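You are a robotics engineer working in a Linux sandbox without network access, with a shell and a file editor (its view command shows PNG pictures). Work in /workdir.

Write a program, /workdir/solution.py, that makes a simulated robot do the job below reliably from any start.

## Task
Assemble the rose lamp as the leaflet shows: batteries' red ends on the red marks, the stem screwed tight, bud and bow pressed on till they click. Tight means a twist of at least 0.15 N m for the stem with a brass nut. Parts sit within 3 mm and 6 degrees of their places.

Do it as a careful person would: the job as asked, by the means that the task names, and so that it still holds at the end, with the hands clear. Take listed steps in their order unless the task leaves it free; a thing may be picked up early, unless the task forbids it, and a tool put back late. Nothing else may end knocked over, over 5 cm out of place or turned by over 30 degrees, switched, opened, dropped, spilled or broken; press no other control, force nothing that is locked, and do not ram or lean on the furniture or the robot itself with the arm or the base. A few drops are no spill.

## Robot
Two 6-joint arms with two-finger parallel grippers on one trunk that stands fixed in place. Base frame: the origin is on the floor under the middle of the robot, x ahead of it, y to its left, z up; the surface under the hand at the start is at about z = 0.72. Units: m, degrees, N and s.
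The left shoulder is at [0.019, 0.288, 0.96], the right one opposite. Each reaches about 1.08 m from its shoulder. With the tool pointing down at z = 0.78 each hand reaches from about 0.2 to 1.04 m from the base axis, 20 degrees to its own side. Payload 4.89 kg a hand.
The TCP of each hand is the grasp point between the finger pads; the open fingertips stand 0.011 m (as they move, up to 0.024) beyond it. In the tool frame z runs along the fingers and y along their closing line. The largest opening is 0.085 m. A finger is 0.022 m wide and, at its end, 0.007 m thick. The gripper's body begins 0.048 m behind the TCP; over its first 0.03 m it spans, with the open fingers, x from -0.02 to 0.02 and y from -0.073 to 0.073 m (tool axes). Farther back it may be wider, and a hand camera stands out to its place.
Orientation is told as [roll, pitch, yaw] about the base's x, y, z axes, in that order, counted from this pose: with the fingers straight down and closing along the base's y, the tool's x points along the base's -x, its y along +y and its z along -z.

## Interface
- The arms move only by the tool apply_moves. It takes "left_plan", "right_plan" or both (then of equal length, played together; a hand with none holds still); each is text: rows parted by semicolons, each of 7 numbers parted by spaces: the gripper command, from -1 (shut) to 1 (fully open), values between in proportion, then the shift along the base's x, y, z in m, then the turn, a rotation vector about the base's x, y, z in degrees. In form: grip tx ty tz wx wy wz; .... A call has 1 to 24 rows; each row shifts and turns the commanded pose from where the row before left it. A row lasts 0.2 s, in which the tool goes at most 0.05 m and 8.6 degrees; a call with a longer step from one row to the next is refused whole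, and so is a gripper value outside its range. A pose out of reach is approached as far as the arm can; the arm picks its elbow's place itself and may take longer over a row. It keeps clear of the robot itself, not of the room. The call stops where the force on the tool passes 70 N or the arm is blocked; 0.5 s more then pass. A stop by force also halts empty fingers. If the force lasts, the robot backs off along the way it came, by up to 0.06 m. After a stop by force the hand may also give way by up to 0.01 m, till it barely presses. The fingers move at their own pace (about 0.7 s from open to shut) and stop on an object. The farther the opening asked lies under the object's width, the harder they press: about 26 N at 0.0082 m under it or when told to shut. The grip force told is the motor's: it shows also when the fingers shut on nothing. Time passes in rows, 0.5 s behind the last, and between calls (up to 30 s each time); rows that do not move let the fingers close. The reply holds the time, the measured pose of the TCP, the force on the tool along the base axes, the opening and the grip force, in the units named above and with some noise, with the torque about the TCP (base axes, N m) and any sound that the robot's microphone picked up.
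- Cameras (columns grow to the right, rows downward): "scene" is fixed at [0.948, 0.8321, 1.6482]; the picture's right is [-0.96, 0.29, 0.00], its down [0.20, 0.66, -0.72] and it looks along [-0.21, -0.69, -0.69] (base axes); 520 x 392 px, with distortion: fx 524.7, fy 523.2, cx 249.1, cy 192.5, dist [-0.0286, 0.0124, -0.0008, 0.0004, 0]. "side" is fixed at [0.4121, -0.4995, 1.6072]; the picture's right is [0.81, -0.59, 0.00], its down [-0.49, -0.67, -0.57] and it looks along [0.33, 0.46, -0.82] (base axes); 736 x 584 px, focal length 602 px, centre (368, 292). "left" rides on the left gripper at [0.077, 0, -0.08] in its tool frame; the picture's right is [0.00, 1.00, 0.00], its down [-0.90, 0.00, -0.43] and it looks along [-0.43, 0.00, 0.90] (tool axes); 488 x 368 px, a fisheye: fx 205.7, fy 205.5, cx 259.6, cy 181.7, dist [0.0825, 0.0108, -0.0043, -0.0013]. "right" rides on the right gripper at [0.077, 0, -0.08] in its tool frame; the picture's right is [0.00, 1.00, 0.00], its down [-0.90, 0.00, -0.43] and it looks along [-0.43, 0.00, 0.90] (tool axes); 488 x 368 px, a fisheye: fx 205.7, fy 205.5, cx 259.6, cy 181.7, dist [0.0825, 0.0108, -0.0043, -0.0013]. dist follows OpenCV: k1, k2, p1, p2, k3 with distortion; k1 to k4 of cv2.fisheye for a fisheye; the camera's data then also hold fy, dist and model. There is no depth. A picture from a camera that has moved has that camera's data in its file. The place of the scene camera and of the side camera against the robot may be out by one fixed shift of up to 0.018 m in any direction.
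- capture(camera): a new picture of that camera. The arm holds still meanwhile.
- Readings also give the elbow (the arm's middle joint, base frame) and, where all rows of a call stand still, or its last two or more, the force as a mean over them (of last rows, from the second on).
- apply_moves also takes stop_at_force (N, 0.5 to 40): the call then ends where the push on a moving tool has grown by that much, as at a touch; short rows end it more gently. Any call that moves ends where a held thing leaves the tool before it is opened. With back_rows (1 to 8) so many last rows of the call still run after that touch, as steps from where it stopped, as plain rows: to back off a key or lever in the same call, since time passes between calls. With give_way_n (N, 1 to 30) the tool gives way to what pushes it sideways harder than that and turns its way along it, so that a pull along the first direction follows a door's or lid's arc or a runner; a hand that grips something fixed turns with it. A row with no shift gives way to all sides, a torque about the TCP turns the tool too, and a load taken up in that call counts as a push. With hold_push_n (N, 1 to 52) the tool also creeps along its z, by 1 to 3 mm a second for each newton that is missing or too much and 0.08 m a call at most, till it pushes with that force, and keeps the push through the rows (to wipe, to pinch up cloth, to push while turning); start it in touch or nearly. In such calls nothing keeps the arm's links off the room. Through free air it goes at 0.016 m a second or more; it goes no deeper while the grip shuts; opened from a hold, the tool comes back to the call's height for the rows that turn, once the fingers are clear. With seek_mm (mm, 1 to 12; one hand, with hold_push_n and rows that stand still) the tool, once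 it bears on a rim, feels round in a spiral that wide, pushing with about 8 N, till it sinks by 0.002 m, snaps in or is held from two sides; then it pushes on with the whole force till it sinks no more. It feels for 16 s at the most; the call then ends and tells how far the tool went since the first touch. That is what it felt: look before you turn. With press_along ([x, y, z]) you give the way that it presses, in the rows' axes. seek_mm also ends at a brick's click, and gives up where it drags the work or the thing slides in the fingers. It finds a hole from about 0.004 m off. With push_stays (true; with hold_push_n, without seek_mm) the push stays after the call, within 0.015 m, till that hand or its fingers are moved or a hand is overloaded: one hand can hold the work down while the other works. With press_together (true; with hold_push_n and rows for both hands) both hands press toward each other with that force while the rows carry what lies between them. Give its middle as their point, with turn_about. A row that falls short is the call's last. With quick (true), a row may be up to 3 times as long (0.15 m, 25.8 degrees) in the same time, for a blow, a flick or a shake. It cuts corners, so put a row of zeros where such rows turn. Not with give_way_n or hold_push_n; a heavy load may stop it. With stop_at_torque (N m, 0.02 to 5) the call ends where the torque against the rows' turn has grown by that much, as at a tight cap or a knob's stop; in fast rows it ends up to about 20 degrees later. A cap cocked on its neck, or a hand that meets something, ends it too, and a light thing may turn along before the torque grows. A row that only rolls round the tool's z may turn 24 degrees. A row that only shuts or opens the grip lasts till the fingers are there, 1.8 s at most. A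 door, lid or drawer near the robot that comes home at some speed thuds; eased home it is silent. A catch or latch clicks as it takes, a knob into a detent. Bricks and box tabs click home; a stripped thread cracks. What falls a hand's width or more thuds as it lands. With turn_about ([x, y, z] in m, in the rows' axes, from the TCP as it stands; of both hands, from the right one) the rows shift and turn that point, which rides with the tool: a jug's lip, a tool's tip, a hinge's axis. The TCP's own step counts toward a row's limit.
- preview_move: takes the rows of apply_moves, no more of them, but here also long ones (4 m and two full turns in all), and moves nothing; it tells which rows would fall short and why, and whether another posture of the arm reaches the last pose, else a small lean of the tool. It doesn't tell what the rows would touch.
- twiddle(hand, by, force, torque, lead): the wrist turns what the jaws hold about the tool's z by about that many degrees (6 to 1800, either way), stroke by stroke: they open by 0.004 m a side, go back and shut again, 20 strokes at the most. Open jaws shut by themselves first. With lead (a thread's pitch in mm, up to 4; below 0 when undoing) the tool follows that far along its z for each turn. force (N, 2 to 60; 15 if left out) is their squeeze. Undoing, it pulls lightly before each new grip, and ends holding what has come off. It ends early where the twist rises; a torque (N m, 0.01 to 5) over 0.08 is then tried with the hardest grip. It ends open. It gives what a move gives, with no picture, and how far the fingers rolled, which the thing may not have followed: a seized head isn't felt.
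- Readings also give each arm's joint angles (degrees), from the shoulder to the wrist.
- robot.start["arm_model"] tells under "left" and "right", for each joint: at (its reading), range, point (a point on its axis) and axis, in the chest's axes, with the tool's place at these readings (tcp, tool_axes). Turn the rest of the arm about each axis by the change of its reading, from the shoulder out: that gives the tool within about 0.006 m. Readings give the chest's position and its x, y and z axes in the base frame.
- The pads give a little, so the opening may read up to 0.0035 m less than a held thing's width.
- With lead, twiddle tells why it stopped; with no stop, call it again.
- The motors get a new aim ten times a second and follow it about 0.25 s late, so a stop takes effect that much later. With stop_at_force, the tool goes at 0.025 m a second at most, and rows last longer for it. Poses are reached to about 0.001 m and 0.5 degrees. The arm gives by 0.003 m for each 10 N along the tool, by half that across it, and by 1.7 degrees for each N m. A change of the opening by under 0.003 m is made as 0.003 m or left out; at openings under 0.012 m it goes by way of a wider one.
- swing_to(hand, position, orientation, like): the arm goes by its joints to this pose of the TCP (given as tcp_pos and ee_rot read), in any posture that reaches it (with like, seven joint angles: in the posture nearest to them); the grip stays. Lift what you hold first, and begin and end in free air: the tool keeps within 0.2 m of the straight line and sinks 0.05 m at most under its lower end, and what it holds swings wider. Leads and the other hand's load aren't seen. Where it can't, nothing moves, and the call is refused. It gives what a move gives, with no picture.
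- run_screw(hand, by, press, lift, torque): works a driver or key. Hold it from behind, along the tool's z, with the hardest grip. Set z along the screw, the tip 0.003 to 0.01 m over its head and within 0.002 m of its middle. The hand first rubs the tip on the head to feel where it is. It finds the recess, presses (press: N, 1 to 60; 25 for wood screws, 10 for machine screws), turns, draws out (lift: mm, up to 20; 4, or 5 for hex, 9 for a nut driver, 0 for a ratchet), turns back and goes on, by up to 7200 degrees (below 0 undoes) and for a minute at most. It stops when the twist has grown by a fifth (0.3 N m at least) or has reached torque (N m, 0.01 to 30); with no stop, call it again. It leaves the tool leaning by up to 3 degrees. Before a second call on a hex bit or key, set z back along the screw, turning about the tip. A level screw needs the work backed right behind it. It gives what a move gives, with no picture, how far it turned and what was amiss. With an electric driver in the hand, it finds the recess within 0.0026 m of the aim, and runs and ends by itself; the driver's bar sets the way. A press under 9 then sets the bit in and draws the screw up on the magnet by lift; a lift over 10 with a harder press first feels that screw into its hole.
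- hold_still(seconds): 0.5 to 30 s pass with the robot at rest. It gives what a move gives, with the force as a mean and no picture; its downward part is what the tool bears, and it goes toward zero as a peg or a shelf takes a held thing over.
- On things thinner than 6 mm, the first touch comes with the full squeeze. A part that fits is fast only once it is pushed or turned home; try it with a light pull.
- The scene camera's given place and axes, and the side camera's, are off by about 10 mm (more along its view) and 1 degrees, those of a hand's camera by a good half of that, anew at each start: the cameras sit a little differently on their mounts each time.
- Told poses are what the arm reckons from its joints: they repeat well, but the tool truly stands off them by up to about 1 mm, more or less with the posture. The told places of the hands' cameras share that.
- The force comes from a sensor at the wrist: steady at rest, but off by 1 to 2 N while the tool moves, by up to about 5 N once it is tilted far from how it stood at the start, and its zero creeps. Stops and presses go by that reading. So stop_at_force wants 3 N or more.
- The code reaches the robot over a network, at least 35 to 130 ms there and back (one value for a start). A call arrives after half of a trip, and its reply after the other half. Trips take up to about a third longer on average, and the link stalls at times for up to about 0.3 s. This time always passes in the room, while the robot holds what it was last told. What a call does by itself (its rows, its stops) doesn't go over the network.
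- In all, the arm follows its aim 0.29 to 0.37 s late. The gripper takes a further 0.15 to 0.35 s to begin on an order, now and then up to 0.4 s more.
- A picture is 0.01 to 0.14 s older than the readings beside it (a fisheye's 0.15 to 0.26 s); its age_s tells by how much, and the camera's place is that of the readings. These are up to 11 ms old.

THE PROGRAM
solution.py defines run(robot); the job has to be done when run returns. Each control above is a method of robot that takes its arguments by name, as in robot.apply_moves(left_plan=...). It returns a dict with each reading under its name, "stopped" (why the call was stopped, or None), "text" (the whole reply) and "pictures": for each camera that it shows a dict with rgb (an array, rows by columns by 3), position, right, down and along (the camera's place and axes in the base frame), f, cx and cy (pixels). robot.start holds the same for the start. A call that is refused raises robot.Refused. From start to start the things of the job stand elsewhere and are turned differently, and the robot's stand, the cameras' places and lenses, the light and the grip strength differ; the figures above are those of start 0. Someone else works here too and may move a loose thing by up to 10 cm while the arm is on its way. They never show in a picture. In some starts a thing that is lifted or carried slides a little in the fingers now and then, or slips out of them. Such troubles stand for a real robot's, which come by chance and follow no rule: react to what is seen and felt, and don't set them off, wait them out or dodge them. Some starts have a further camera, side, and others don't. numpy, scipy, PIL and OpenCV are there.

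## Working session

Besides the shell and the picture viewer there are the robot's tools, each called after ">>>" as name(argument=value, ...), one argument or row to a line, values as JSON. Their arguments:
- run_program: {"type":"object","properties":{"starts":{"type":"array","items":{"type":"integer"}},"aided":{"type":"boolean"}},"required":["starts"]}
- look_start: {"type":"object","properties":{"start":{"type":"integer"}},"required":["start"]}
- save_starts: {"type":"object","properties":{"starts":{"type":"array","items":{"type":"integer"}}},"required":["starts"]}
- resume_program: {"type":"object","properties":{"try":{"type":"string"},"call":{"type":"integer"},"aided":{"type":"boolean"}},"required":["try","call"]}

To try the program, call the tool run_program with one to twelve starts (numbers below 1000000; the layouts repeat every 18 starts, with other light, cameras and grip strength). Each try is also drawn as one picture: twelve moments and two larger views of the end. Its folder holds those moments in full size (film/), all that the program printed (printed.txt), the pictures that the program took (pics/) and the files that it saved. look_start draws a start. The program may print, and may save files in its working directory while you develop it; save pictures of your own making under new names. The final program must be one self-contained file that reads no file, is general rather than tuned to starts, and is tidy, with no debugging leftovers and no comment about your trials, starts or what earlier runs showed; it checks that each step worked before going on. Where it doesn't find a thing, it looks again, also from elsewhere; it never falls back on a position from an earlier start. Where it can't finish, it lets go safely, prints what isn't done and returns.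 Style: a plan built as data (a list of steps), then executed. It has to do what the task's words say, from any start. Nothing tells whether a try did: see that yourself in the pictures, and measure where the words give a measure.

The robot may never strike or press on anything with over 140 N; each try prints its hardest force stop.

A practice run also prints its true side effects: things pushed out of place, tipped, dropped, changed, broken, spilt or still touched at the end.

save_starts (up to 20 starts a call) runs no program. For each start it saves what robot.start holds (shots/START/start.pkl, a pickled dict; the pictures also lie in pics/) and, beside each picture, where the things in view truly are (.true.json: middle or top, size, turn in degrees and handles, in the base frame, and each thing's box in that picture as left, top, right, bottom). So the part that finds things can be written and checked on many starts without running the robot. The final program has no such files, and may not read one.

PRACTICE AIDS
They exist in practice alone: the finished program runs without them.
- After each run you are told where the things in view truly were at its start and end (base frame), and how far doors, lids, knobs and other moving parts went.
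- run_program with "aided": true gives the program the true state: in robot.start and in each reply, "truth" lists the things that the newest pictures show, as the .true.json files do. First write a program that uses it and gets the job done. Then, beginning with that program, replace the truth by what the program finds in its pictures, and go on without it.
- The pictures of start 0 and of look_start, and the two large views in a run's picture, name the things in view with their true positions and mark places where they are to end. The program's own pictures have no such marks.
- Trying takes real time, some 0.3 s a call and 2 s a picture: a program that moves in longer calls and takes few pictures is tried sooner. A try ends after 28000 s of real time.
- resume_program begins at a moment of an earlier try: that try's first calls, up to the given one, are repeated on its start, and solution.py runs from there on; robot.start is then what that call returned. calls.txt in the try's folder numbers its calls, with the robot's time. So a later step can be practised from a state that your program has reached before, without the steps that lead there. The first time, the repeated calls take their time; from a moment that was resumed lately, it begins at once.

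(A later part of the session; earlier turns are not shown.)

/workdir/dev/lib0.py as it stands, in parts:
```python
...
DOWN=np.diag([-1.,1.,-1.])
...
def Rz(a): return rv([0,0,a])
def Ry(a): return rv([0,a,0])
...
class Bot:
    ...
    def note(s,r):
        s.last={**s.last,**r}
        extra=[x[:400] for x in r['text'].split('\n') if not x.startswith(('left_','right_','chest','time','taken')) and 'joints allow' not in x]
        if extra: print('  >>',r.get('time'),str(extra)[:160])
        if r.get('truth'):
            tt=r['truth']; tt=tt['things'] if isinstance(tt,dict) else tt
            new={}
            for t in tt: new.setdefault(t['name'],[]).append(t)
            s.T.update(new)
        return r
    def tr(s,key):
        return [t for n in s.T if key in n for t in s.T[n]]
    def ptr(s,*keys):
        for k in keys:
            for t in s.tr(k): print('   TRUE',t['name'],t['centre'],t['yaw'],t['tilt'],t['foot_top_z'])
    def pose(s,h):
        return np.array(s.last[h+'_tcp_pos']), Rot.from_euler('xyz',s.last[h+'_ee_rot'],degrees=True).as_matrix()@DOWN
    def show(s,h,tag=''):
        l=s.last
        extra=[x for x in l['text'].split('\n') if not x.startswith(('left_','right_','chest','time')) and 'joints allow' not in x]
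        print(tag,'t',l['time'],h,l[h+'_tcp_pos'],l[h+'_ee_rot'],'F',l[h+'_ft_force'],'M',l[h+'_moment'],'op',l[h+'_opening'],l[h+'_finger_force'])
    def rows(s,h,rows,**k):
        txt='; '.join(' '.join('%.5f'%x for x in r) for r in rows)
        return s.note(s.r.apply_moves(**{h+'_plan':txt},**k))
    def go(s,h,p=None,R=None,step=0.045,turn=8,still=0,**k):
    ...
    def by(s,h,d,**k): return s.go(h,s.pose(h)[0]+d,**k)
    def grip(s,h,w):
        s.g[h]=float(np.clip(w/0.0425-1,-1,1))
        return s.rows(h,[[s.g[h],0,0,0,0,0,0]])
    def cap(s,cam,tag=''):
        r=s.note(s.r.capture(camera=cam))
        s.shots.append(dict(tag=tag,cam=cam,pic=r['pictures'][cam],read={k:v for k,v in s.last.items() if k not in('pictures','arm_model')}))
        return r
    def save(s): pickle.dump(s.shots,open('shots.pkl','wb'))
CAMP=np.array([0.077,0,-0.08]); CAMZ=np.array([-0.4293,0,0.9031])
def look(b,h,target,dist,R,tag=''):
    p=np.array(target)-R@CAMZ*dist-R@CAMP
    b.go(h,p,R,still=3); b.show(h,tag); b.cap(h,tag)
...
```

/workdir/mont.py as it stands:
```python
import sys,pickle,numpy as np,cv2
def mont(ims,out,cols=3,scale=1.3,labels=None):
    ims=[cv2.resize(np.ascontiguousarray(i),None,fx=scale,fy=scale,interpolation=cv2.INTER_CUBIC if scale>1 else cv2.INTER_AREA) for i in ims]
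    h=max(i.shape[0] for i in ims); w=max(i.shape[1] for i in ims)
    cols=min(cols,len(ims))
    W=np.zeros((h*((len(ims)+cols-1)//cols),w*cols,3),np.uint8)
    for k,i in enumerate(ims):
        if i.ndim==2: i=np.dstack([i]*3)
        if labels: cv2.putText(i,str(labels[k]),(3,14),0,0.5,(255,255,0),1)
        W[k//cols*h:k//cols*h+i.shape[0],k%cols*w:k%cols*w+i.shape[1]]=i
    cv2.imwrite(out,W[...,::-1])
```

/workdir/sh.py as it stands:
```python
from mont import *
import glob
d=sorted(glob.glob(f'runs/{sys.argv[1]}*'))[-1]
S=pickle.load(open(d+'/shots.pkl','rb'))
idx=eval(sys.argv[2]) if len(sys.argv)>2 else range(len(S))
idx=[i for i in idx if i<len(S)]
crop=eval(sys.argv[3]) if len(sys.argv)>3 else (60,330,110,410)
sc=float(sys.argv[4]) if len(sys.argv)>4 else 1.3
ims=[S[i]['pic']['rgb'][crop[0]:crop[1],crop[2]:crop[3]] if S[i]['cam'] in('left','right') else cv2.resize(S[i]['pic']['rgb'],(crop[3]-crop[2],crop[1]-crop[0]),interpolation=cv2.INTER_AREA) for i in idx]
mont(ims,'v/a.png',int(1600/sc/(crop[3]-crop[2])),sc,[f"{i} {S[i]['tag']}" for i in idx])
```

>>> resume_program(
  try="012_start2",
  call=165,
  aided=true,
)

```text
start 2: the program ran to its end; ended at 635 s after 182 calls; force stops 0; side effects: none; picture: runs/016_start2/film.png
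truly, at the start (base frame, m): round lamp base middle [0.818, -0.086, 0.745], turned -92.0 degrees; white battery with a red end middle [0.751, -0.229, 0.727], turned 37.0 degrees; white battery with a red end middle [0.628, 0.011, 0.727], turned -11.0 degrees; moss green cover middle [0.861, -0.225, 0.729], turned 90.0 degrees; sleeve with two leaves middle [0.797, 0.04, 0.747], turned 160.0 degrees; pale green calyx middle [0.628, -0.048, 0.728], turned 7.0 degrees; wide red petal cup middle [0.739, 0.145, 0.747], turned -42.0 degrees; narrow pink petal cup middle [0.896, 0.141, 0.739], turned -63.0 degrees; clear dome middle [0.709, -0.353, 0.813], turned 159.0 degrees; stem with a brass nut middle [0.84, 0.244, 0.729], turned -100.0 degrees; cream light bud middle [0.669, 0.09, 0.729], turned -161.0 degrees; purple rosette bow middle [0.902, -0.354, 0.732], turned -80.0 degrees; gold grooved post middle [0.785, 0.305, 0.812], turned -180.0 degrees; yellow posy middle [0.73, 0.305, 0.754], turned -90.0 degrees; white name card middle [0.67, 0.345, 0.745], turned -90.0 degrees; gold grooved post middle [0.785, 0.385, 0.812], turned -180.0 degrees
truly, at the end (base frame, m): round lamp base middle [0.819, -0.086, 0.745], turned 149.0 degrees; moss green cover middle [0.819, -0.086, 0.752], turned -29.0 degrees; sleeve with two leaves middle [0.797, 0.04, 0.747], turned 160.0 degrees; pale green calyx middle [0.628, -0.048, 0.728], turned 7.0 degrees; wide red petal cup middle [0.739, 0.145, 0.747], turned -42.0 degrees; narrow pink petal cup middle [0.896, 0.141, 0.739], turned -63.0 degrees; clear dome middle [0.709, -0.353, 0.813], turned 159.0 degrees; stem with a brass nut middle [0.819, -0.086, 0.803], turned 1.0 degrees; cream light bud middle [0.669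, 0.09, 0.729], turned -161.0 degrees; purple rosette bow middle [0.902, -0.354, 0.732], turned -80.0 degrees; rose lamp leaflet middle [1.034, -0.01, 0.853], turned -90.0 degrees; white name card middle [0.67, 0.345, 0.745], turned -90.0 degrees; yellow posy middle [0.73, 0.305, 0.754], turned -90.0 degrees; gold grooved post middle [0.785, 0.305, 0.812], turned -180.0 degrees; yellow posy middle [0.73, 0.385, 0.754], turned -90.0 degrees; gold grooved post middle [0.785, 0.385, 0.812], turned -180.0 degrees
the tool changed by as much as was asked; the commanded pose now lies on the row's line, as far along as the tool 
6 0.7978 True |   >> 452.1 ["stopped in row 8 (right hand): the force on the tool changed by as much as was asked; the commanded pose now lies on the row's line, as far along as the tool 
12 0.7978 True | 16 0.7848 False | 20 0.7846 False | 24 0.7842 False | 
touch t 490.8 right [0.8165, -0.0864, 0.7904] [0.0, -14.5, 30.0] F [0.3, 0.0, -0.4] M [0.02, 0.03, 0.01] op 0.0339 0.1
planned [ 0.817 -0.087  0.796]
press t 492.9 right [0.8166, -0.0866, 0.7804] [0.0, -14.6, 30.0] F [-0.6, -0.3, -1.1] M [0.03, -0.04, 0.0] op 0.0339 0.0
grip t 494.2 right [0.8168, -0.087, 0.7807] [0.0, -14.7, 30.1] F [1.3, -1.6, 0.3] M [0.05, 0.05, 0.04] op 0.0272 26.8
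0 [ 0.046 -0.212  2.729  0.016 -0.036  0.148] [0.2  0.16 0.16 0.15 0.13 0.11 0.13 0.11] 18.1 212.0 0.0272
1 [ 0.246 -0.037  3.317 -0.039 -0.035  0.12 ] [0.18 0.12 0.13 0.12 0.1  0.09 0.09 0.1 ] 6.4 212.0 0.0272
2 [ 0.833 -0.138  2.542 -0.126 -0.033  0.133] [0.18 0.15 0.14 0.15 0.12 0.12 0.09 0.09] -5.7 212.0 0.0269
touch t 544.9 right [0.8169, -0.087, 0.7895] [0.2, -15.0, 29.7] F [1.2, -0.6, -0.1] M [0.09, 0.13, 0.03] op 0.0336 0.0
planned [ 0.817 -0.087  0.796]
press t 547.0 right [0.8168, -0.0871, 0.7796] [0.2, -15.0, 29.7] F [0.3, -0.1, -0.4] M [0.02, 0.02, 0.01] op 0.0336 0.1
grip t 548.3 right [0.8168, -0.0871, 0.7797] [0.3, -15.0, 29.7] F [0.4, -0.5, -0.2] M [0.14, 0.06, 0.03] op 0.028 26.8
0 [ 0.433 -0.329  0.133 -0.031  0.019  0.029] [0.04 0.05 0.03 0.03 0.04 0.02 0.01 0.03] 17.7 213.0 0.028
1 [ 0.671  0.008  0.296 -0.064  0.026  0.039] [0.05 0.07 0.06 0.04 0.04 0.02 0.02 0.04] 5.9 213.0 0.028
2 [-0.567  0.683  0.221 -0.062  0.018  0.065] [0.1  0.1  0.1  0.04 0.04 0.05 0.04 0.03] -6.2 -148.0 0.028
touch t 598.9 right [0.8169, -0.087, 0.7902] [-0.1, -15.1, 29.8] F [0.4, -0.1, -0.7] M [0.01, 0.02, 0.02] op 0.0339 0.0
planned [ 0.817 -0.087  0.796]
press t 601.0 right [0.8168, -0.087, 0.7807] [-0.1, -15.1, 29.8] F [0.7, -0.7, -0.9] M [0.11, 0.06, 0.04] op 0.0339 0.0
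grip t 602.3 right [0.8165, -0.0871, 0.7811] [-0.6, -15.2, 29.6] F [-0.6, -1.0, 0.4] M [-0.12, -0.11, -0.12] op 0.0269 27.0
0 [ 0.592 -1.962  4.283  0.107  0.002  0.157] [0.2  0.18 0.18 0.16 0.16 0.15 0.13 0.1 ] 18.3 -149.0 0.0259
1 [ 1.592 -0.612  3.033 -0.058  0.061  0.145] [0.19 0.18 0.19 0.16 0.15 0.1  0.1  0.11] 6.0 -148.0 0.0259
2 [ 1.429 -0.925  3.846 -0.004  0.084  0.179] [0.24 0.21 0.17 0.18 0.18 0.18 0.14 0.16] -5.5 -148.0 0.0259
```

```bash
cd /workdir && head -c 2500 $(ls -d runs/* | tail -1)/printed.txt | cut -c1-60
```

```text
   TRUE stem with a brass nut [0.819, -0.086, 0.803] 94.0 0 
   TRUE round lamp base [0.819, -0.086, 0.745] -118.0 0 [0.7
-24 0.7846 False | -20 0.7852 False | -16 0.7855 False |   >
-12 0.7978 True |   >> 443.2 ["stopped in row 9 (right hand)
-6 0.7977 True |   >> 447.7 ["stopped in row 8 (right hand):
6 0.7978 True |   >> 452.1 ["stopped in row 8 (right hand): 
12 0.7978 True | 16 0.7848 False | 20 0.7846 False | 24 0.78
touch t 490.8 right [0.8165, -0.0864, 0.7904] [0.0, -14.5, 3
planned [ 0.817 -0.087  0.796]
press t 492.9 right [0.8166, -0.0866, 0.7804] [0.0, -14.6, 3
grip t 494.2 right [0.8168, -0.087, 0.7807] [0.0, -14.7, 30.
0 [ 0.046 -0.212  2.729  0.016 -0.036  0.148] [0.2  0.16 0.1
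1 [ 0.246 -0.037  3.317 -0.039 -0.035  0.12 ] [0.18 0.12 0.1
2 [ 0.833 -0.138  2.542 -0.126 -0.033  0.133] [0.18 0.15 0.1
touch t 544.9 right [0.8169, -0.087, 0.7895] [0.2, -15.0, 29
planned [ 0.817 -0.087  0.796]
press t 547.0 right [0.8168, -0.0871, 0.7796] [0.2, -15.0, 2
grip t 548.3 right [0.8168, -0.0871, 0.7797] [0.3, -15.0, 29
0 [ 0.433 -0.329  0.133 -0.031  0.019  0.029] [0.04 0.05 0.0
1 [ 0.671  0.008  0.296 -0.064  0.026  0.039] [0.05 0.07 0.0
2 [-0.567  0.683  0.221 -0.062  0.018  0.065] [0.1  0.1  0.1
touch t 598.9 right [0.8169, -0.087, 0.7902] [-0.1, -15.1, 2
```

```bash
cd /workdir && cat > dev/e13.py <<'EOF'
np.set_printoptions(suppress=True,precision=2,linewidth=200)
def run(robot):
  b=Bot(robot); h='right'
  try:
    b.cap(h); b.ptr('brass','lamp base')
    c=np.array([0.8186,-0.0858,0.7645])
    def f1():
        F=np.array(b.last['right_ft_force']); return np.array([*F,*(b.last['right_moment']+np.cross(b.pose(h)[0]-c,F))])
    def ft(n=1):
        o=[]
        for _ in range(n):
            b.note(robot.hold_still(seconds=0.5)); o.append(f1())
        return np.array(o)
    b.grip(h,0.034)
    for k,dz in enumerate((0.004,0.007)):
      R=Rz(30)@Ry(-15)@DOWN; up=np.sign(R[2,0])
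      p=c-R[:,2]*0.0243+R[:,0]*up*0.002
      b.go(h,p+[0,0,0.015],R,still=2); b.go(h,p,R,step=0.003,still=2); F0=ft(8).mean(0)
      b.grip(h,0); b.show(h,'grip'); b.cap(h); b.cap('side')
      b.rows(h,[[b.g[h],0,0,-dz,0,0,0]]+[[b.g[h],0,0,0,0,0,0]]*2); b.show(h,'press')
      for i in range(10):
        b.rows(h,[[-1,0,0,0,0,0,-1.5]]*2,turn_about=list(c-b.pose(h)[0])); F=f1()-F0
        b.cap(h); print(i,F,b.last['right_ee_rot'][2],b.tr('brass')[0]['yaw'],b.tr('lamp base')[0]['yaw'],b.last['right_opening'],b.last['right_tcp_pos'][2])
      b.rows(h,[[b.g[h],0,0,dz,0,0,0]]+[[b.g[h],0,0,0,0,0,0]]*2); b.grip(h,0.034)
  finally:
    b.save()
EOF
cat dev/lib0.py dev/e13.py > solution.py
```

```text
(no output)
```

>>> resume_program(
  try="012_start2",
  call=165,
  aided=true,
)

```text
start 2: the program ran to its end; ended at 478 s after 74 calls; force stops 0; side effects: none; picture: runs/017_start2/film.png
truly, at the start (base frame, m): round lamp base middle [0.818, -0.086, 0.745], turned -92.0 degrees; white battery with a red end middle [0.751, -0.229, 0.727], turned 37.0 degrees; white battery with a red end middle [0.628, 0.011, 0.727], turned -11.0 degrees; moss green cover middle [0.861, -0.225, 0.729], turned 90.0 degrees; sleeve with two leaves middle [0.797, 0.04, 0.747], turned 160.0 degrees; pale green calyx middle [0.628, -0.048, 0.728], turned 7.0 degrees; wide red petal cup middle [0.739, 0.145, 0.747], turned -42.0 degrees; narrow pink petal cup middle [0.896, 0.141, 0.739], turned -63.0 degrees; clear dome middle [0.709, -0.353, 0.813], turned 159.0 degrees; stem with a brass nut middle [0.84, 0.244, 0.729], turned -100.0 degrees; cream light bud middle [0.669, 0.09, 0.729], turned -161.0 degrees; purple rosette bow middle [0.902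, -0.354, 0.732], turned -80.0 degrees; gold grooved post middle [0.785, 0.305, 0.812], turned -180.0 degrees; yellow posy middle [0.73, 0.305, 0.754], turned -90.0 degrees; white name card middle [0.67, 0.345, 0.745], turned -90.0 degrees; gold grooved post middle [0.785, 0.385, 0.812], turned -180.0 degrees
truly, at the end (base frame, m): round lamp base middle [0.817, -0.086, 0.745], turned -128.0 degrees; moss green cover middle [0.817, -0.086, 0.752], turned 54.0 degrees; sleeve with two leaves middle [0.797, 0.04, 0.747], turned 160.0 degrees; pale green calyx middle [0.628, -0.048, 0.728], turned 7.0 degrees; wide red petal cup middle [0.739, 0.145, 0.747], turned -42.0 degrees; narrow pink petal cup middle [0.896, 0.141, 0.739], turned -63.0 degrees; clear dome middle [0.709, -0.353, 0.813], turned 159.0 degrees; stem with a brass nut middle [0.817, -0.086, 0.803], turned 72.0 degrees; cream light bud middle [0.669, 0.09, 0.729], turned -161.0 degrees; purple rosette bow middle [0.902, -0.354, 0.732], turned -80.0 degrees; rose lamp leaflet middle [1.034, -0.01, 0.853], turned -90.0 degrees; white name card middle [0.67, 0.345, 0.745], turned -90.0 degrees; yellow posy middle [0.73, 0.305, 0.754], turned -90.0 degrees; gold grooved post middle [0.785, 0.305, 0.812], turned -180.0 degrees; yellow posy middle [0.73, 0.385, 0.754], turned -90.0 degrees; gold grooved post middle [0.785, 0.385, 0.812], turned -180.0 degrees
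   TRUE stem with a brass nut [0.819, -0.086, 0.803] 94.0 0 [0.761, 0.846]
   TRUE round lamp base [0.819, -0.086, 0.745] -118.0 0 [0.72, 0.77]
grip t 428.4 right [0.8157, -0.0875, 0.7885] [0.0, -15.0, 30.1] F [1.0, -0.9, 0.0] M [0.01, 0.08, 0.01] op 0.0256 26.3
press t 429.9 right [0.8157, -0.0875, 0.7885] [0.0, -15.2, 30.1] F [0.9, -2.7, 6.4] M [0.09, 0.03, 0.01] op 0.0256 26.7
0 [-1.74 -1.25  7.84 -0.09 -0.1   0.09] 27.5 93.0 -118.0 0.0256 0.7884
1 [ 1.16 -0.85  7.34 -0.05  0.12  0.14] 24.4 90.0 -118.0 0.0256 0.7883
2 [ 1.76 -1.35  7.54 -0.04  0.14  0.07] 21.4 90.0 -118.0 0.0256 0.7881
3 [ 0.96 -1.75  7.24 -0.01 -0.01  0.14] 18.5 89.0 -118.0 0.0253 0.788
4 [ 2.56 -2.35  6.04  0.04  0.16  0.21] 15.6 87.0 -118.0 0.0253 0.7879
5 [ 0.06 -0.85  5.64 -0.03  0.12  0.25] 12.5 85.0 -119.0 0.0253 0.7878
6 [ 0.26 -1.05  5.94 -0.07  0.14  0.24] 9.9 83.0 -119.0 0.0253 0.7877
7 [ 0.16 -0.15  5.64 -0.03  0.08  0.27] 6.8 81.0 -121.0 0.0253 0.7876
8 [ 1.06  1.05  5.24 -0.09  0.11  0.21] 3.6 78.0 -123.0 0.0248 0.7875
9 [ 0.46 -0.55  5.34 -0.13  0.07  0.21] 0.5 75.0 -125.0 0.0253 0.7874
grip t 460.1 right [0.8144, -0.0882, 0.7891] [0.1, -15.1, 29.7] F [0.1, 1.0, 0.3] M [0.0, 0.07, 0.02] op 0.0259 26.9
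press t 461.5 right [0.8144, -0.0882, 0.789] [0.1, -15.4, 29.7] F [-3.1, -0.9, 12.7] M [0.06, 0.09, 0.01] op 0.0259 26.9
0 [-4.21 -0.92 13.21 -0.01 -0.06  0.08] 27.2 75.0 -126.0 0.0259 0.7884
1 [-3.01 -0.02 10.41  0.07  0.03  0.12] 24.1 75.0 -126.0 0.0259 0.7879
2 [-1.81  1.48 10.11  0.05 -0.01  0.1 ] 21.0 75.0 -126.0 0.0256 0.7873
3 [-1.11  1.38  9.11  0.04 -0.06  0.05] 18.2 75.0 -126.0 0.0256 0.7869
4 [ 1.29 -0.12  8.41  0.11  0.02  0.12] 15.1 75.0 -126.0 0.0256 0.7864
5 [ 1.69  0.78  6.51  0.02 -0.03  0.07] 11.9 75.0 -126.0 0.0256 0.7861
6 [-1.91 -0.92  7.51  0.08 -0.1   0.13] 9.2 75.0 -126.0 0.0256 0.7855
7 [0.49 1.78 7.41 0.07 0.01 0.13] 6.0 74.0 -126.0 0.0256 0.7852
8 [-0.21 -1.02  5.81  0.03 -0.22  0.25] 3.2 74.0 -126.0 0.0253 0.785
9 [ 0.09 -0.92  6.21  0.01  0.04  0.27] 0.5 73.0 -128.0 0.0253 0.7852
```

```bash
cd /workdir && tail -2 runs/017_start2/calls.txt && cat > dev/e14.py <<'EOF'
np.set_printoptions(suppress=True,precision=2,linewidth=200)
def run(robot):
  b=Bot(robot); h='right'
  try:
    b.by(h,[0,0,0.12]); b.grip(h,0.085); b.show('left')
    b.show=lambda *a:None
    for tag,c,yaws in (('calyx',(0.628,-0.048,0.728),(0,90)),('sleeve',(0.797,0.04,0.747),(70,)),('red',(0.739,0.145,0.747),(30,)),('bud',(0.669,0.09,0.729),(20,)),('bow',(0.902,-0.354,0.732),(-60,)),('knob',(0.709,-0.353,0.89),(0,))):
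        if tag in('bow','knob'): b.go(h,[*b.pose(h)[0][:2],1.0]); b.go(h,[*c[:2],1.0])
        for yaw in yaws:
            look(b,h,c,0.16,Rz(yaw)@Ry(-25)@DOWN,tag)
            look(b,h,c,0.15 if tag!='knob' else 0.13,Rz(yaw)@Ry(0)@DOWN,tag)
        b.go(h,[*b.pose(h)[0][:2],0.9 if tag not in('bow','knob') else 1.0])
  finally:
    b.save()
EOF
cat dev/lib0.py dev/e14.py > solution.py
```

```text
238 475.4 s apply_moves
239 477.6 s apply_moves
```

```bash
cd /workdir && cat >> dev/lib0.py <<'EOF'
np.set_printoptions(suppress=True,precision=3,linewidth=200)
def sidelook(b,h,c,tag,yaws=(20,),z=0.82):
    for yaw in yaws:
        R=Rz(yaw)@Ry(-55)@DOWN; p=np.array([*c[:2],z])-R@CAMZ*0.16-R@CAMP
        b.go(h,p+[0,0,0.1],R); b.go(h,p,R,still=3); b.cap(h,tag+' side'); b.go(h,p+[0,0,0.1],R)
def toplook(b,h,c,tag,yaw,d=0.12):
    R=Rz(yaw)@Ry(12)@DOWN; p=np.array(c)+[0,0,d]-R@CAMP
    b.go(h,[*p[:2],max(p[2],0.92)],R); b.go(h,p,R,still=3); b.cap(h,tag+' top'); b.by(h,[0,0,0.04])
def brief(b,h,tag):
    l=b.last; print(tag,l[h+'_tcp_pos'],'F',l[h+'_ft_force'],'op',l[h+'_opening'],l[h+'_finger_force'])
EOF
sed -i "s/and 'joints allow' not in x\]$/and 'joints allow' not in x and 'changed by as much' not in x]/" dev/lib0.py
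cat > dev/e14.py <<'EOF'
def run(robot):
  b=Bot(robot); h='right'
  try:
    b.by(h,[0,0,0.14]); b.grip(h,0.085); L=np.array([0.8168,-0.0862])
    for key,c,foot,yaw,w,tip in (('sleeve',(0.797,0.04,0.747),0.73,-20,0.035,0.010),('calyx',(0.628,-0.048,0.728),0.72,0,0.065,0.002),('red petal',(0.739,0.145,0.747),0.73,0,0.08,0.012)):
        toplook(b,h,c,key,yaw)
        R=Rz(yaw)@DOWN; b.grip(h,w); z=foot+tip+0.0243
        b.go(h,[*c[:2],z+0.05],R,still=2); b.go(h,[*c[:2],z],R,step=0.005,stop_at_force=4); brief(b,h,'down'); b.cap(h,'down')
        b.grip(h,0); brief(b,h,'grip'); b.go(h,[*c[:2],0.93],R,still=3); b.cap(h,'up'); b.ptr(key)
        b.go(h,[*L,0.93],R); b.go(h,[*L,0.85+tip+0.0243],R,still=3); b.cap(h,'over'); b.ptr(key); brief(b,h,'over')
        b.go(h,[*L,0.8],R,step=0.004,stop_at_force=4); brief(b,h,'seat'); b.cap(h,'seat'); b.ptr(key)
        b.grip(h,w); b.go(h,[*L,0.93],R); b.grip(h,0.085); b.cap(h,'left'); b.ptr(key)
        sidelook(b,h,L,key)
  finally:
    b.save()
EOF
cat dev/lib0.py dev/e14.py > solution.py
```

```text
(no output)
```

>>> resume_program(
  try="017_start2",
  call=239,
  aided=true,
)

```text
start 2: the program ran to its end; ended at 571 s after 74 calls; force stops 0; side effects: none; picture: runs/018_start2/film.png
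truly, at the start (base frame, m): round lamp base middle [0.818, -0.086, 0.745], turned -92.0 degrees; white battery with a red end middle [0.751, -0.229, 0.727], turned 37.0 degrees; white battery with a red end middle [0.628, 0.011, 0.727], turned -11.0 degrees; moss green cover middle [0.861, -0.225, 0.729], turned 90.0 degrees; sleeve with two leaves middle [0.797, 0.04, 0.747], turned 160.0 degrees; pale green calyx middle [0.628, -0.048, 0.728], turned 7.0 degrees; wide red petal cup middle [0.739, 0.145, 0.747], turned -42.0 degrees; narrow pink petal cup middle [0.896, 0.141, 0.739], turned -63.0 degrees; clear dome middle [0.709, -0.353, 0.813], turned 159.0 degrees; stem with a brass nut middle [0.84, 0.244, 0.729], turned -100.0 degrees; cream light bud middle [0.669, 0.09, 0.729], turned -161.0 degrees; purple rosette bow middle [0.902, -0.354, 0.732], turned -80.0 degrees; gold grooved post middle [0.785, 0.305, 0.812], turned -180.0 degrees; yellow posy middle [0.73, 0.305, 0.754], turned -90.0 degrees; white name card middle [0.67, 0.345, 0.745], turned -90.0 degrees; gold grooved post middle [0.785, 0.385, 0.812], turned -180.0 degrees
truly, at the end (base frame, m): round lamp base middle [0.817, -0.086, 0.745], turned -128.0 degrees; moss green cover middle [0.817, -0.086, 0.752], turned 54.0 degrees; sleeve with two leaves middle [0.817, -0.086, 0.791], turned 151.0 degrees; pale green calyx middle [0.819, -0.086, 0.816], turned 2.0 degrees; wide red petal cup middle [0.817, -0.086, 0.839], turned -42.0 degrees; narrow pink petal cup middle [0.896, 0.141, 0.739], turned -63.0 degrees; clear dome middle [0.709, -0.353, 0.813], turned 159.0 degrees; stem with a brass nut middle [0.817, -0.086, 0.803], turned 73.0 degrees; cream light bud middle [0.669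, 0.09, 0.729], turned -161.0 degrees; purple rosette bow middle [0.902, -0.354, 0.732], turned -80.0 degrees; white name card middle [0.67, 0.345, 0.745], turned -90.0 degrees; rose lamp leaflet middle [1.034, -0.01, 0.853], turned -90.0 degrees; yellow posy middle [0.73, 0.305, 0.754], turned -90.0 degrees; gold grooved post middle [0.785, 0.305, 0.812], turned -180.0 degrees; yellow posy middle [0.73, 0.385, 0.754], turned -90.0 degrees; gold grooved post middle [0.785, 0.385, 0.812], turned -180.0 degrees
lder); short by 0.006 m and 2.0 degrees)']
  >> 483.6 ['right hand out of reach, approached as far as the arm can: row 2 (row 2: joint 3 at its end (1 is at the shoulder); short by 0.019 m and 1.0 degrees)']
  >> 484.5 ['right hand out of reach, approached as far as the arm can: row 1 (row 1: joint 3 at its end (1 is at the shoulder); short by 0.021 m and 0.0 degrees)']
down [0.7972, 0.0399, 0.7651] F [0.9, -0.2, -0.1] op 0.0347 0.2
grip [0.7972, 0.0398, 0.7651] F [0.1, 0.2, 0.2] op 0.0141 26.7
   TRUE sleeve with two leaves [0.796, 0.04, 0.912] 162.0 3 [0.893, 0.93]
   TRUE sleeve with two leaves [0.817, -0.086, 0.867] 162.0 2 [0.849, 0.886]
over [0.817, -0.0858, 0.885] F [0.3, 0.2, 0.3] op 0.0141 26.7
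seat [0.8178, -0.0855, 0.8722] F [2.3, 0.3, -1.3] op 0.0176 27.0
   TRUE sleeve with two leaves [0.818, -0.086, 0.855] 162.0 4 [0.835, 0.874]
   TRUE sleeve with two leaves [0.817, -0.086, 0.791] 151.0 0 [0.774, 0.808]
down [0.6282, -0.0482, 0.7461] F [0.4, 0.4, 0.8] op 0.0653 0.0
grip [0.6281, -0.0482, 0.7462] F [0.6, 0.3, 1.2] op 0.0456 26.9
   TRUE pale green calyx [0.628, -0.049, 0.912] 7.0 0 [0.904, 0.92]
   TRUE pale green calyx [0.817, -0.087, 0.858] 7.0 0 [0.851, 0.866]
over [0.8169, -0.0862, 0.8769] F [0.3, 0.1, 0.0] op 0.0456 26.7
seat [0.8173, -0.086, 0.8645] F [1.5, -0.2, 1.1] op 0.0456 26.8
   TRUE pale green calyx [0.818, -0.087, 0.846] 7.0 2 [0.838, 0.855]
   TRUE pale green calyx [0.819, -0.086, 0.816] 2.0 0 [0.808, 0.823]
  >> 542.8 ['right hand out of reach, approached as far as the arm can: row 8 (row 8: joint 3 at its end (1 is at the shoulder); short by 0.014 m and 4.0 degrees)']
  >> 543.7 ['right hand out of reach, approached as far as the arm can: row 1 (row 1: joint 3 at its end (1 is at the shoulder); short by 0.029 m and 2.0 degrees)']
  >> 544.7 ['right hand out of reach, approached as far as the arm can: row 1 (row 1: joint 3 at its end (1 is at the shoulder); short by 0.03 m and 0.0 degrees)']
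down [0.7382, 0.1447, 0.7656] F [0.9, -0.1, -0.1] op 0.08 0.1
grip [0.7382, 0.1445, 0.7659] F [1.0, -0.1, 0.8] op 0.0544 26.6
   TRUE wide red petal cup [0.74, 0.145, 0.912] -42.0 1 [0.894, 0.929]
   TRUE wide red petal cup [0.817, -0.086, 0.867] -42.0 1 [0.85, 0.885]
over [0.8163, -0.0859, 0.8858] F [-0.1, 0.0, 0.3] op 0.0544 26.2
seat [0.8165, -0.0859, 0.8575] F [0.5, 0.0, 0.9] op 0.0544 26.9
   TRUE wide red petal cup [0.817, -0.086, 0.839] -42.0 0 [0.821, 0.856]
   TRUE wide red petal cup [0.817, -0.086, 0.839] -42.0 0 [0.822, 0.856]
```

```bash
cd /workdir && python3 sh.py 018 'range(21)' '(80,290,150,370)' 1.8
```

```text
(no output)
```

View /workdir/v/a.png

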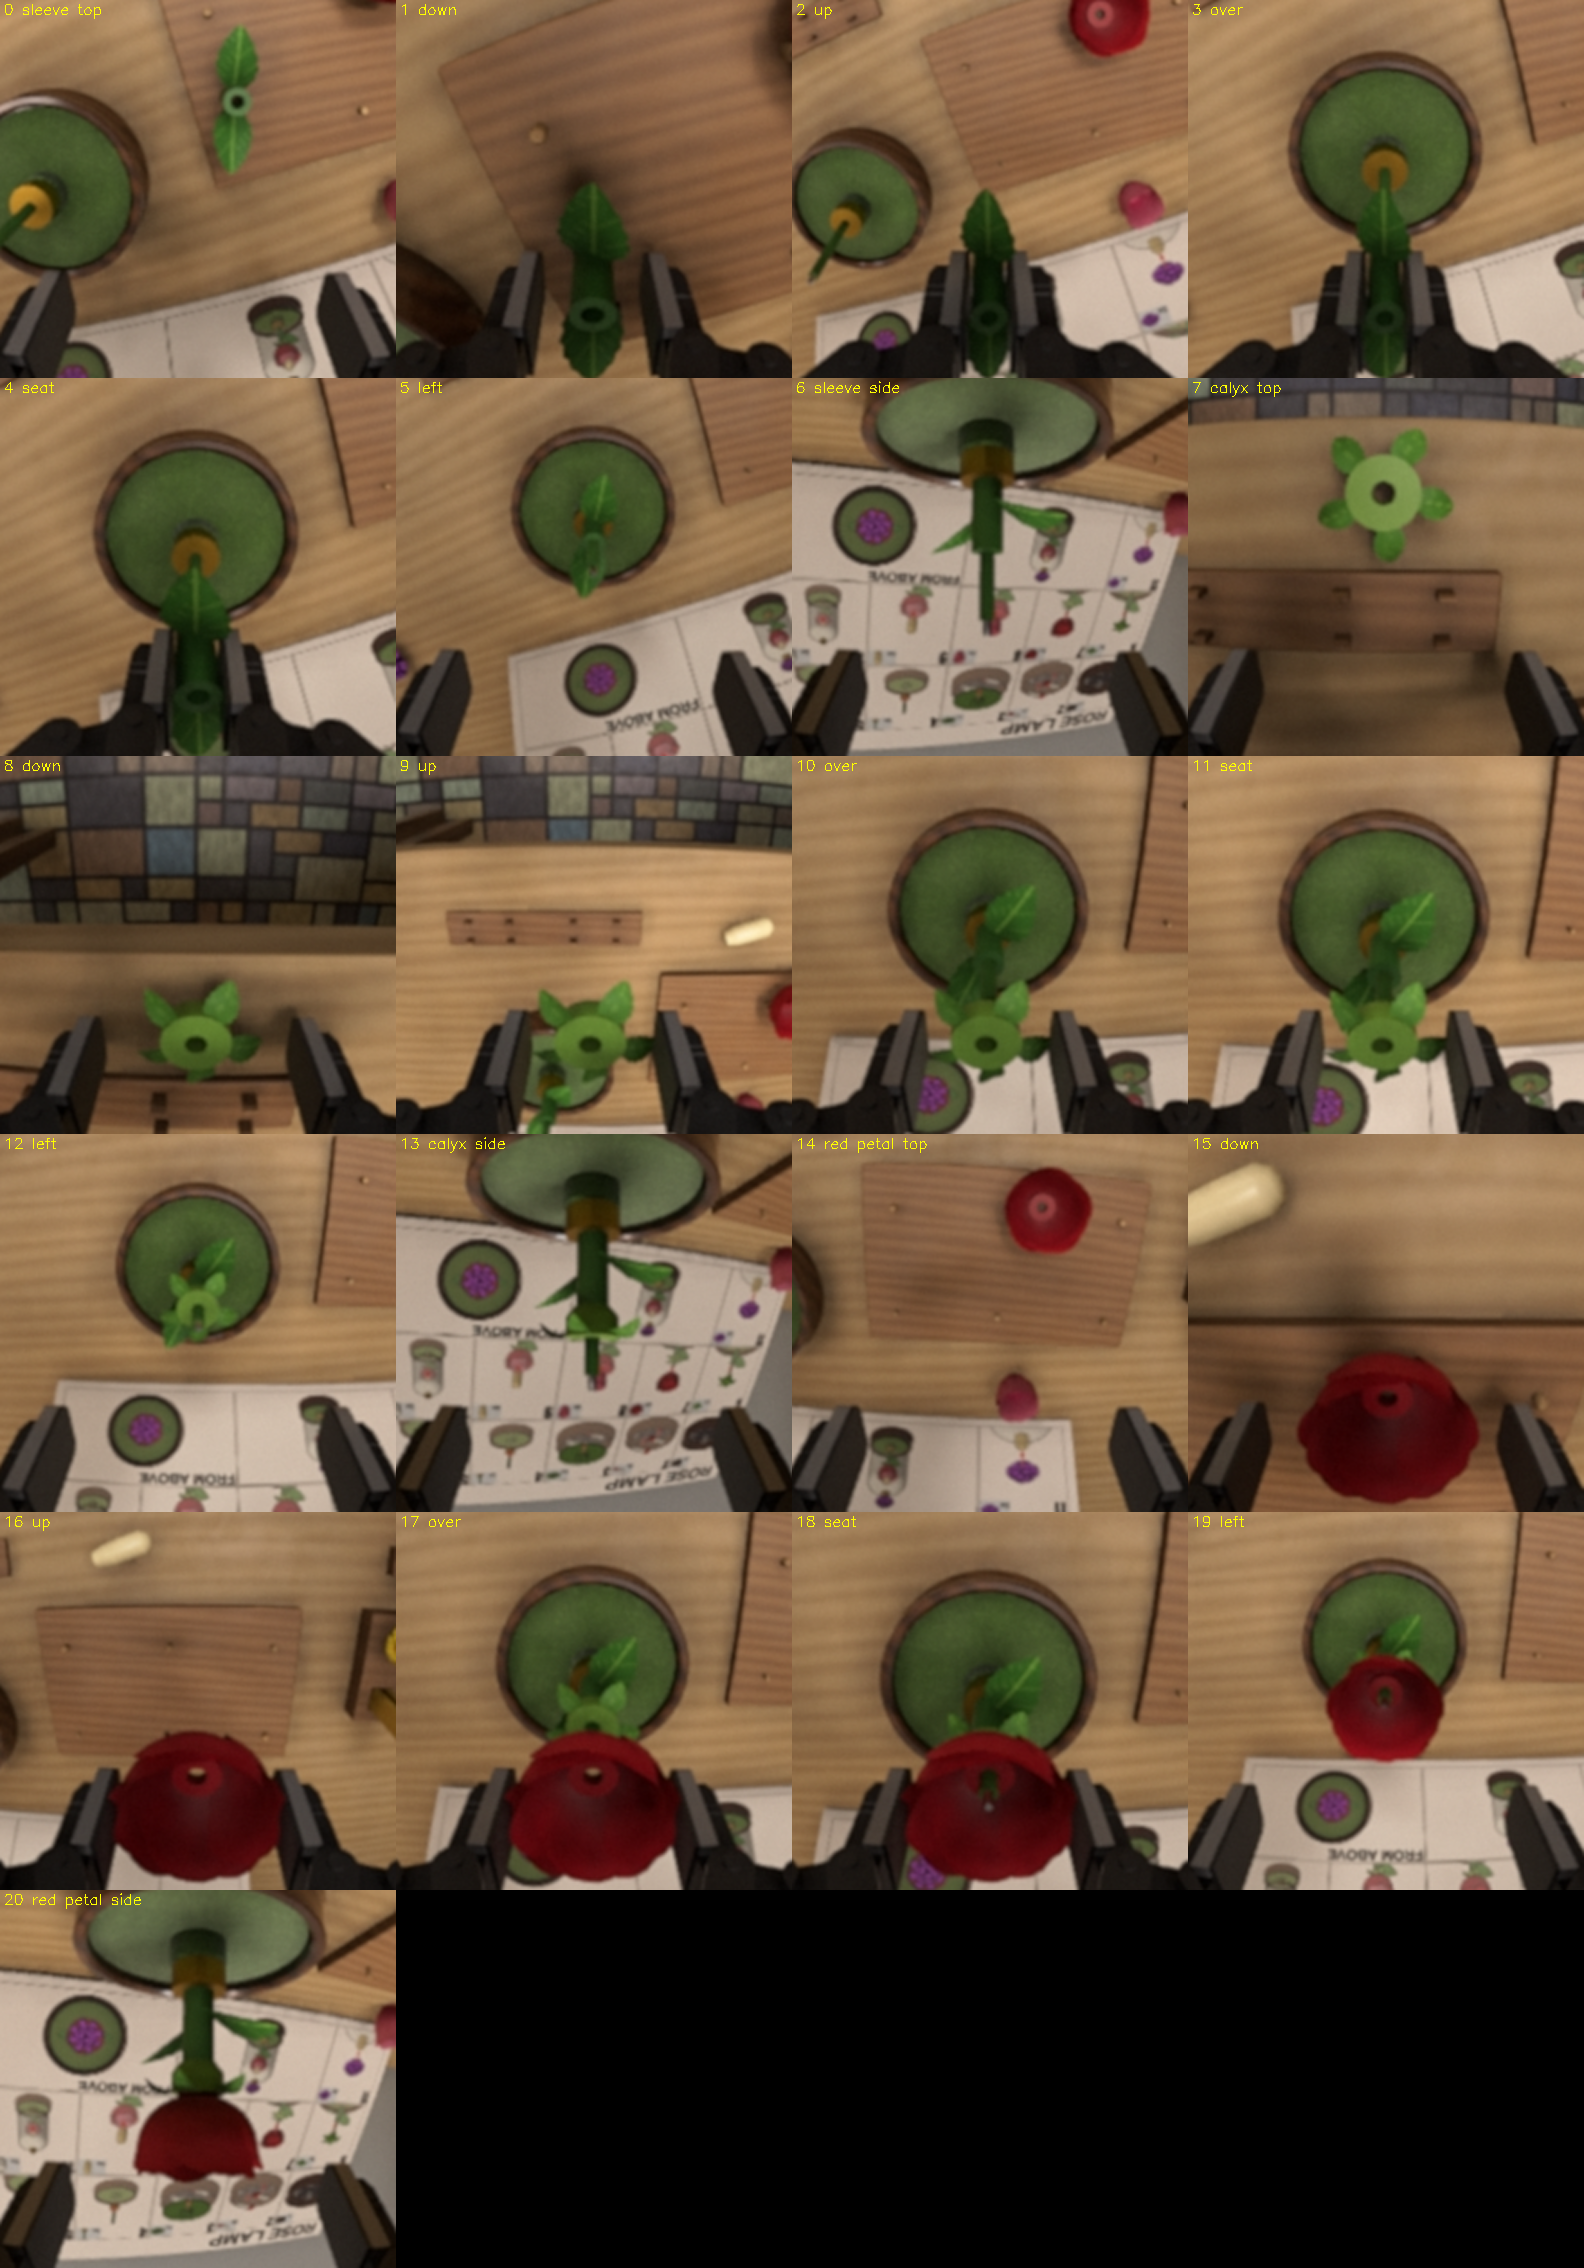

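```bash
cd /workdir && tail -1 runs/018_start2/calls.txt && cat > dev/e15.py <<'EOF'
def run(robot):
  b=Bot(robot); h='right'
  try:
    L=np.array([0.8172,-0.0860]); b.show('left')
    b.go(h,[0.55,-0.2,1.0],DOWN); b.go(h,[0.45,-0.45,1.0],DOWN)
    h='left'; c=np.array([0.896,0.141,0.72]); R=Rz(-20)@Ry(-10)@DOWN; key='pink'
    b.grip(h,0.055); off=np.array([0,0,0.022])-R[:,2]*0.0243
    b.go(h,c+off+[-0.05,0,0.2],R); b.go(h,c+off+[0,0,0.05],R,still=3); b.cap(h,'above'); b.go(h,c+off,R,step=0.005,stop_at_force=4); b.grip(h,0); brief(b,h,'grip'); b.cap(h,'grip')
    d=np.array([0.72,0.0,0.72])
    b.go(h,c+off+[0,0,0.06],R); b.go(h,d+off+[0,0,0.06],R); b.go(h,d+off+[0,0,0.005],R); b.go(h,d+off-[0,0,0.003],R,step=0.002,stop_at_force=3); b.grip(h,0.055); b.by(h,[0,0,0.1]); b.go(h,[0.5,0.3,1.0],DOWN)
    h='right'; b.go(h,[0.6,-0.1,0.95],DOWN); toplook(b,h,d,key,0,0.15); b.ptr(key); c=np.array(b.tr(key)[0]['centre']); R=DOWN
    w=0.05; tip=0.026; b.grip(h,w); z=0.72+tip+0.0243
    b.go(h,[*c[:2],z+0.05],R,still=2); b.go(h,[*c[:2],z],R,step=0.005,stop_at_force=4); brief(b,h,'down'); b.cap(h,'down')
    b.grip(h,0); brief(b,h,'grip'); b.go(h,[*c[:2],0.93],R,still=3); b.cap(h,'up'); b.ptr(key)
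    b.go(h,[*L,0.93],R); b.go(h,[*L,0.85+tip+0.0243],R,still=3); b.cap(h,'over'); b.ptr(key); brief(b,h,'over')
    b.go(h,[*L,0.8],R,step=0.004,stop_at_force=4); brief(b,h,'seat'); b.cap(h,'seat'); b.ptr(key,'red petal')
    b.grip(h,0.04); b.go(h,[*L,0.93],R); b.grip(h,0.085); b.cap(h,'left'); b.ptr(key)
    sidelook(b,h,L,key)
    c=np.array([0.669,0.09,0.729])
    b.go(h,[0.62,0.05,0.95],DOWN)
    toplook(b,h,c,'bud',0,0.11); b.ptr('bud')
    for yaw in (-70,110):
        R=Rz(yaw)@DOWN; b.go(h,c+[0,0,0.08],R); b.go(h,c+R[:,0]*0.02+[0,0,0.035],R,still=3); b.cap(h,'bud'); b.by(h,[0,0,0.04])
    b.go(h,[0.62,0.05,0.95],DOWN)
  finally:
    b.save()
EOF
cat dev/lib0.py dev/e15.py > solution.py
```

```text
313 570.9 s apply_moves
```

>>> resume_program(
  try="018_start2",
  call=313,
  aided=true,
)

```text
start 2: the program ran to its end; ended at 654 s after 55 calls; force stops 1, the hardest at 70 N; side effects: none; picture: runs/019_start2/film.png
truly, at the start (base frame, m): round lamp base middle [0.818, -0.086, 0.745], turned -92.0 degrees; white battery with a red end middle [0.751, -0.229, 0.727], turned 37.0 degrees; white battery with a red end middle [0.628, 0.011, 0.727], turned -11.0 degrees; moss green cover middle [0.861, -0.225, 0.729], turned 90.0 degrees; sleeve with two leaves middle [0.797, 0.04, 0.747], turned 160.0 degrees; pale green calyx middle [0.628, -0.048, 0.728], turned 7.0 degrees; wide red petal cup middle [0.739, 0.145, 0.747], turned -42.0 degrees; narrow pink petal cup middle [0.896, 0.141, 0.739], turned -63.0 degrees; clear dome middle [0.709, -0.353, 0.813], turned 159.0 degrees; stem with a brass nut middle [0.84, 0.244, 0.729], turned -100.0 degrees; cream light bud middle [0.669, 0.09, 0.729], turned -161.0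 degrees; purple rosette bow middle [0.902, -0.354, 0.732], turned -80.0 degrees; gold grooved post middle [0.785, 0.305, 0.812], turned -180.0 degrees; yellow posy middle [0.73, 0.305, 0.754], turned -90.0 degrees; white name card middle [0.67, 0.345, 0.745], turned -90.0 degrees; gold grooved post middle [0.785, 0.385, 0.812], turned -180.0 degrees
truly, at the end (base frame, m): round lamp base middle [0.824, -0.092, 0.745], turned -127.0 degrees; moss green cover middle [0.824, -0.093, 0.752], turned 55.0 degrees; sleeve with two leaves middle [0.824, -0.092, 0.791], turned 152.0 degrees; pale green calyx middle [0.826, -0.092, 0.816], turned 3.0 degrees; wide red petal cup middle [0.824, -0.092, 0.839], turned -34.0 degrees; narrow pink petal cup middle [0.817, -0.086, 0.864], turned -64.0 degrees; clear dome middle [0.709, -0.353, 0.813], turned 159.0 degrees; stem with a brass nut middle [0.824, -0.092, 0.803], turned 73.0 degrees; cream light bud middle [0.669, 0.09, 0.729], turned -161.0 degrees; purple rosette bow middle [0.902, -0.354, 0.732], turned -80.0 degrees; white name card middle [0.67, 0.345, 0.745], turned -90.0 degrees; yellow posy middle [0.73, 0.305, 0.754], turned -90.0 degrees; gold grooved post middle [0.785, 0.305, 0.812], turned -180.0 degrees; yellow posy middle [0.73, 0.385, 0.754], turned -90.0 degrees; gold grooved post middle [0.785, 0.385, 0.812], turned -180.0 degrees; pink flower crown middle [0.67, 0.55, 0.751], turned -90.0 degrees
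he readings are from after the stop); 
  >> 605.9 ['stops so far: 1, the hardest at 70 N']
   TRUE narrow pink petal cup [0.719, 0.001, 0.739] -63.0 0 [0.72, 0.758]
   TRUE pink flower crown [0.67, 0.55, 0.751] -90.0 0 [0.72, 0.782]
  >> 607.4 ['stops so far: 1, the hardest at 70 N']
  >> 608.9 ['stops so far: 1, the hardest at 70 N']
  >> 611.8 ['stops so far: 1, the hardest at 70 N']
down [0.718, 0.0013, 0.7696] F [0.7, -0.3, 0.3] op 0.0504 0.1
  >> 614.1 ['stops so far: 1, the hardest at 70 N']
grip [0.7183, 0.001, 0.7699] F [0.7, -0.7, 0.2] op 0.0339 26.5
  >> 616.2 ['stops so far: 1, the hardest at 70 N']
   TRUE narrow pink petal cup [0.72, 0.001, 0.899] -63.0 0 [0.88, 0.918]
   TRUE pink flower crown [0.67, 0.55, 0.751] -90.0 0 [0.72, 0.782]
  >> 617.7 ['stops so far: 1, the hardest at 70 N']
  >> 619.2 ['stops so far: 1, the hardest at 70 N']
   TRUE narrow pink petal cup [0.818, -0.086, 0.87] -63.0 0 [0.851, 0.889]
   TRUE pink flower crown [0.67, 0.55, 0.751] -90.0 0 [0.72, 0.782]
over [0.8174, -0.086, 0.9009] F [0.5, 0.0, 0.6] op 0.0339 26.7
  >> 620.5 ['stops so far: 1, the hardest at 70 N']
seat [0.8174, -0.0859, 0.8956] F [0.2, 0.3, 1.4] op 0.0339 26.1
   TRUE narrow pink petal cup [0.818, -0.086, 0.865] -63.0 0 [0.846, 0.884]
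   TRUE pink flower crown [0.67, 0.55, 0.751] -90.0 0 [0.72, 0.782]
   TRUE wide red petal cup [0.824, -0.093, 0.839] -34.0 0 [0.822, 0.856]
  >> 621.9 ['stops so far: 1, the hardest at 70 N']
  >> 622.8 ['stops so far: 1, the hardest at 70 N']
  >> 624.5 ['stops so far: 1, the hardest at 70 N']
   TRUE narrow pink petal cup [0.817, -0.086, 0.864] -64.0 3 [0.844, 0.885]
   TRUE pink flower crown [0.67, 0.55, 0.751] -90.0 0 [0.72, 0.782]
  >> 626.9 ['stops so far: 1, the hardest at 70 N']
  >> 628.8 ['stops so far: 1, the hardest at 70 N']
  >> 630.4 ['stops so far: 1, the hardest at 70 N']
  >> 632.8 ['stops so far: 1, the hardest at 70 N']
  >> 634.3 ['stops so far: 1, the hardest at 70 N']
  >> 636.4 ['stops so far: 1, the hardest at 70 N']
  >> 637.4 ['stops so far: 1, the hardest at 70 N']
   TRUE cream light bud [0.669, 0.09, 0.729] -161.0 90 [0.719, 0.739]
  >> 639.9 ['stops so far: 1, the hardest at 70 N']
  >> 641.6 ['stops so far: 1, the hardest at 70 N']
  >> 642.5 ['stops so far: 1, the hardest at 70 N']
  >> 647.9 ['stops so far: 1, the hardest at 70 N']
  >> 649.5 ['stops so far: 1, the hardest at 70 N']
  >> 650.5 ['stops so far: 1, the hardest at 70 N']
  >> 654.1 ['stops so far: 1, the hardest at 70 N']
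```

```bash
cd /workdir && python3 sh.py 019 'range(21)' '(80,290,150,370)' 1.8
```

```text
(no output)
```

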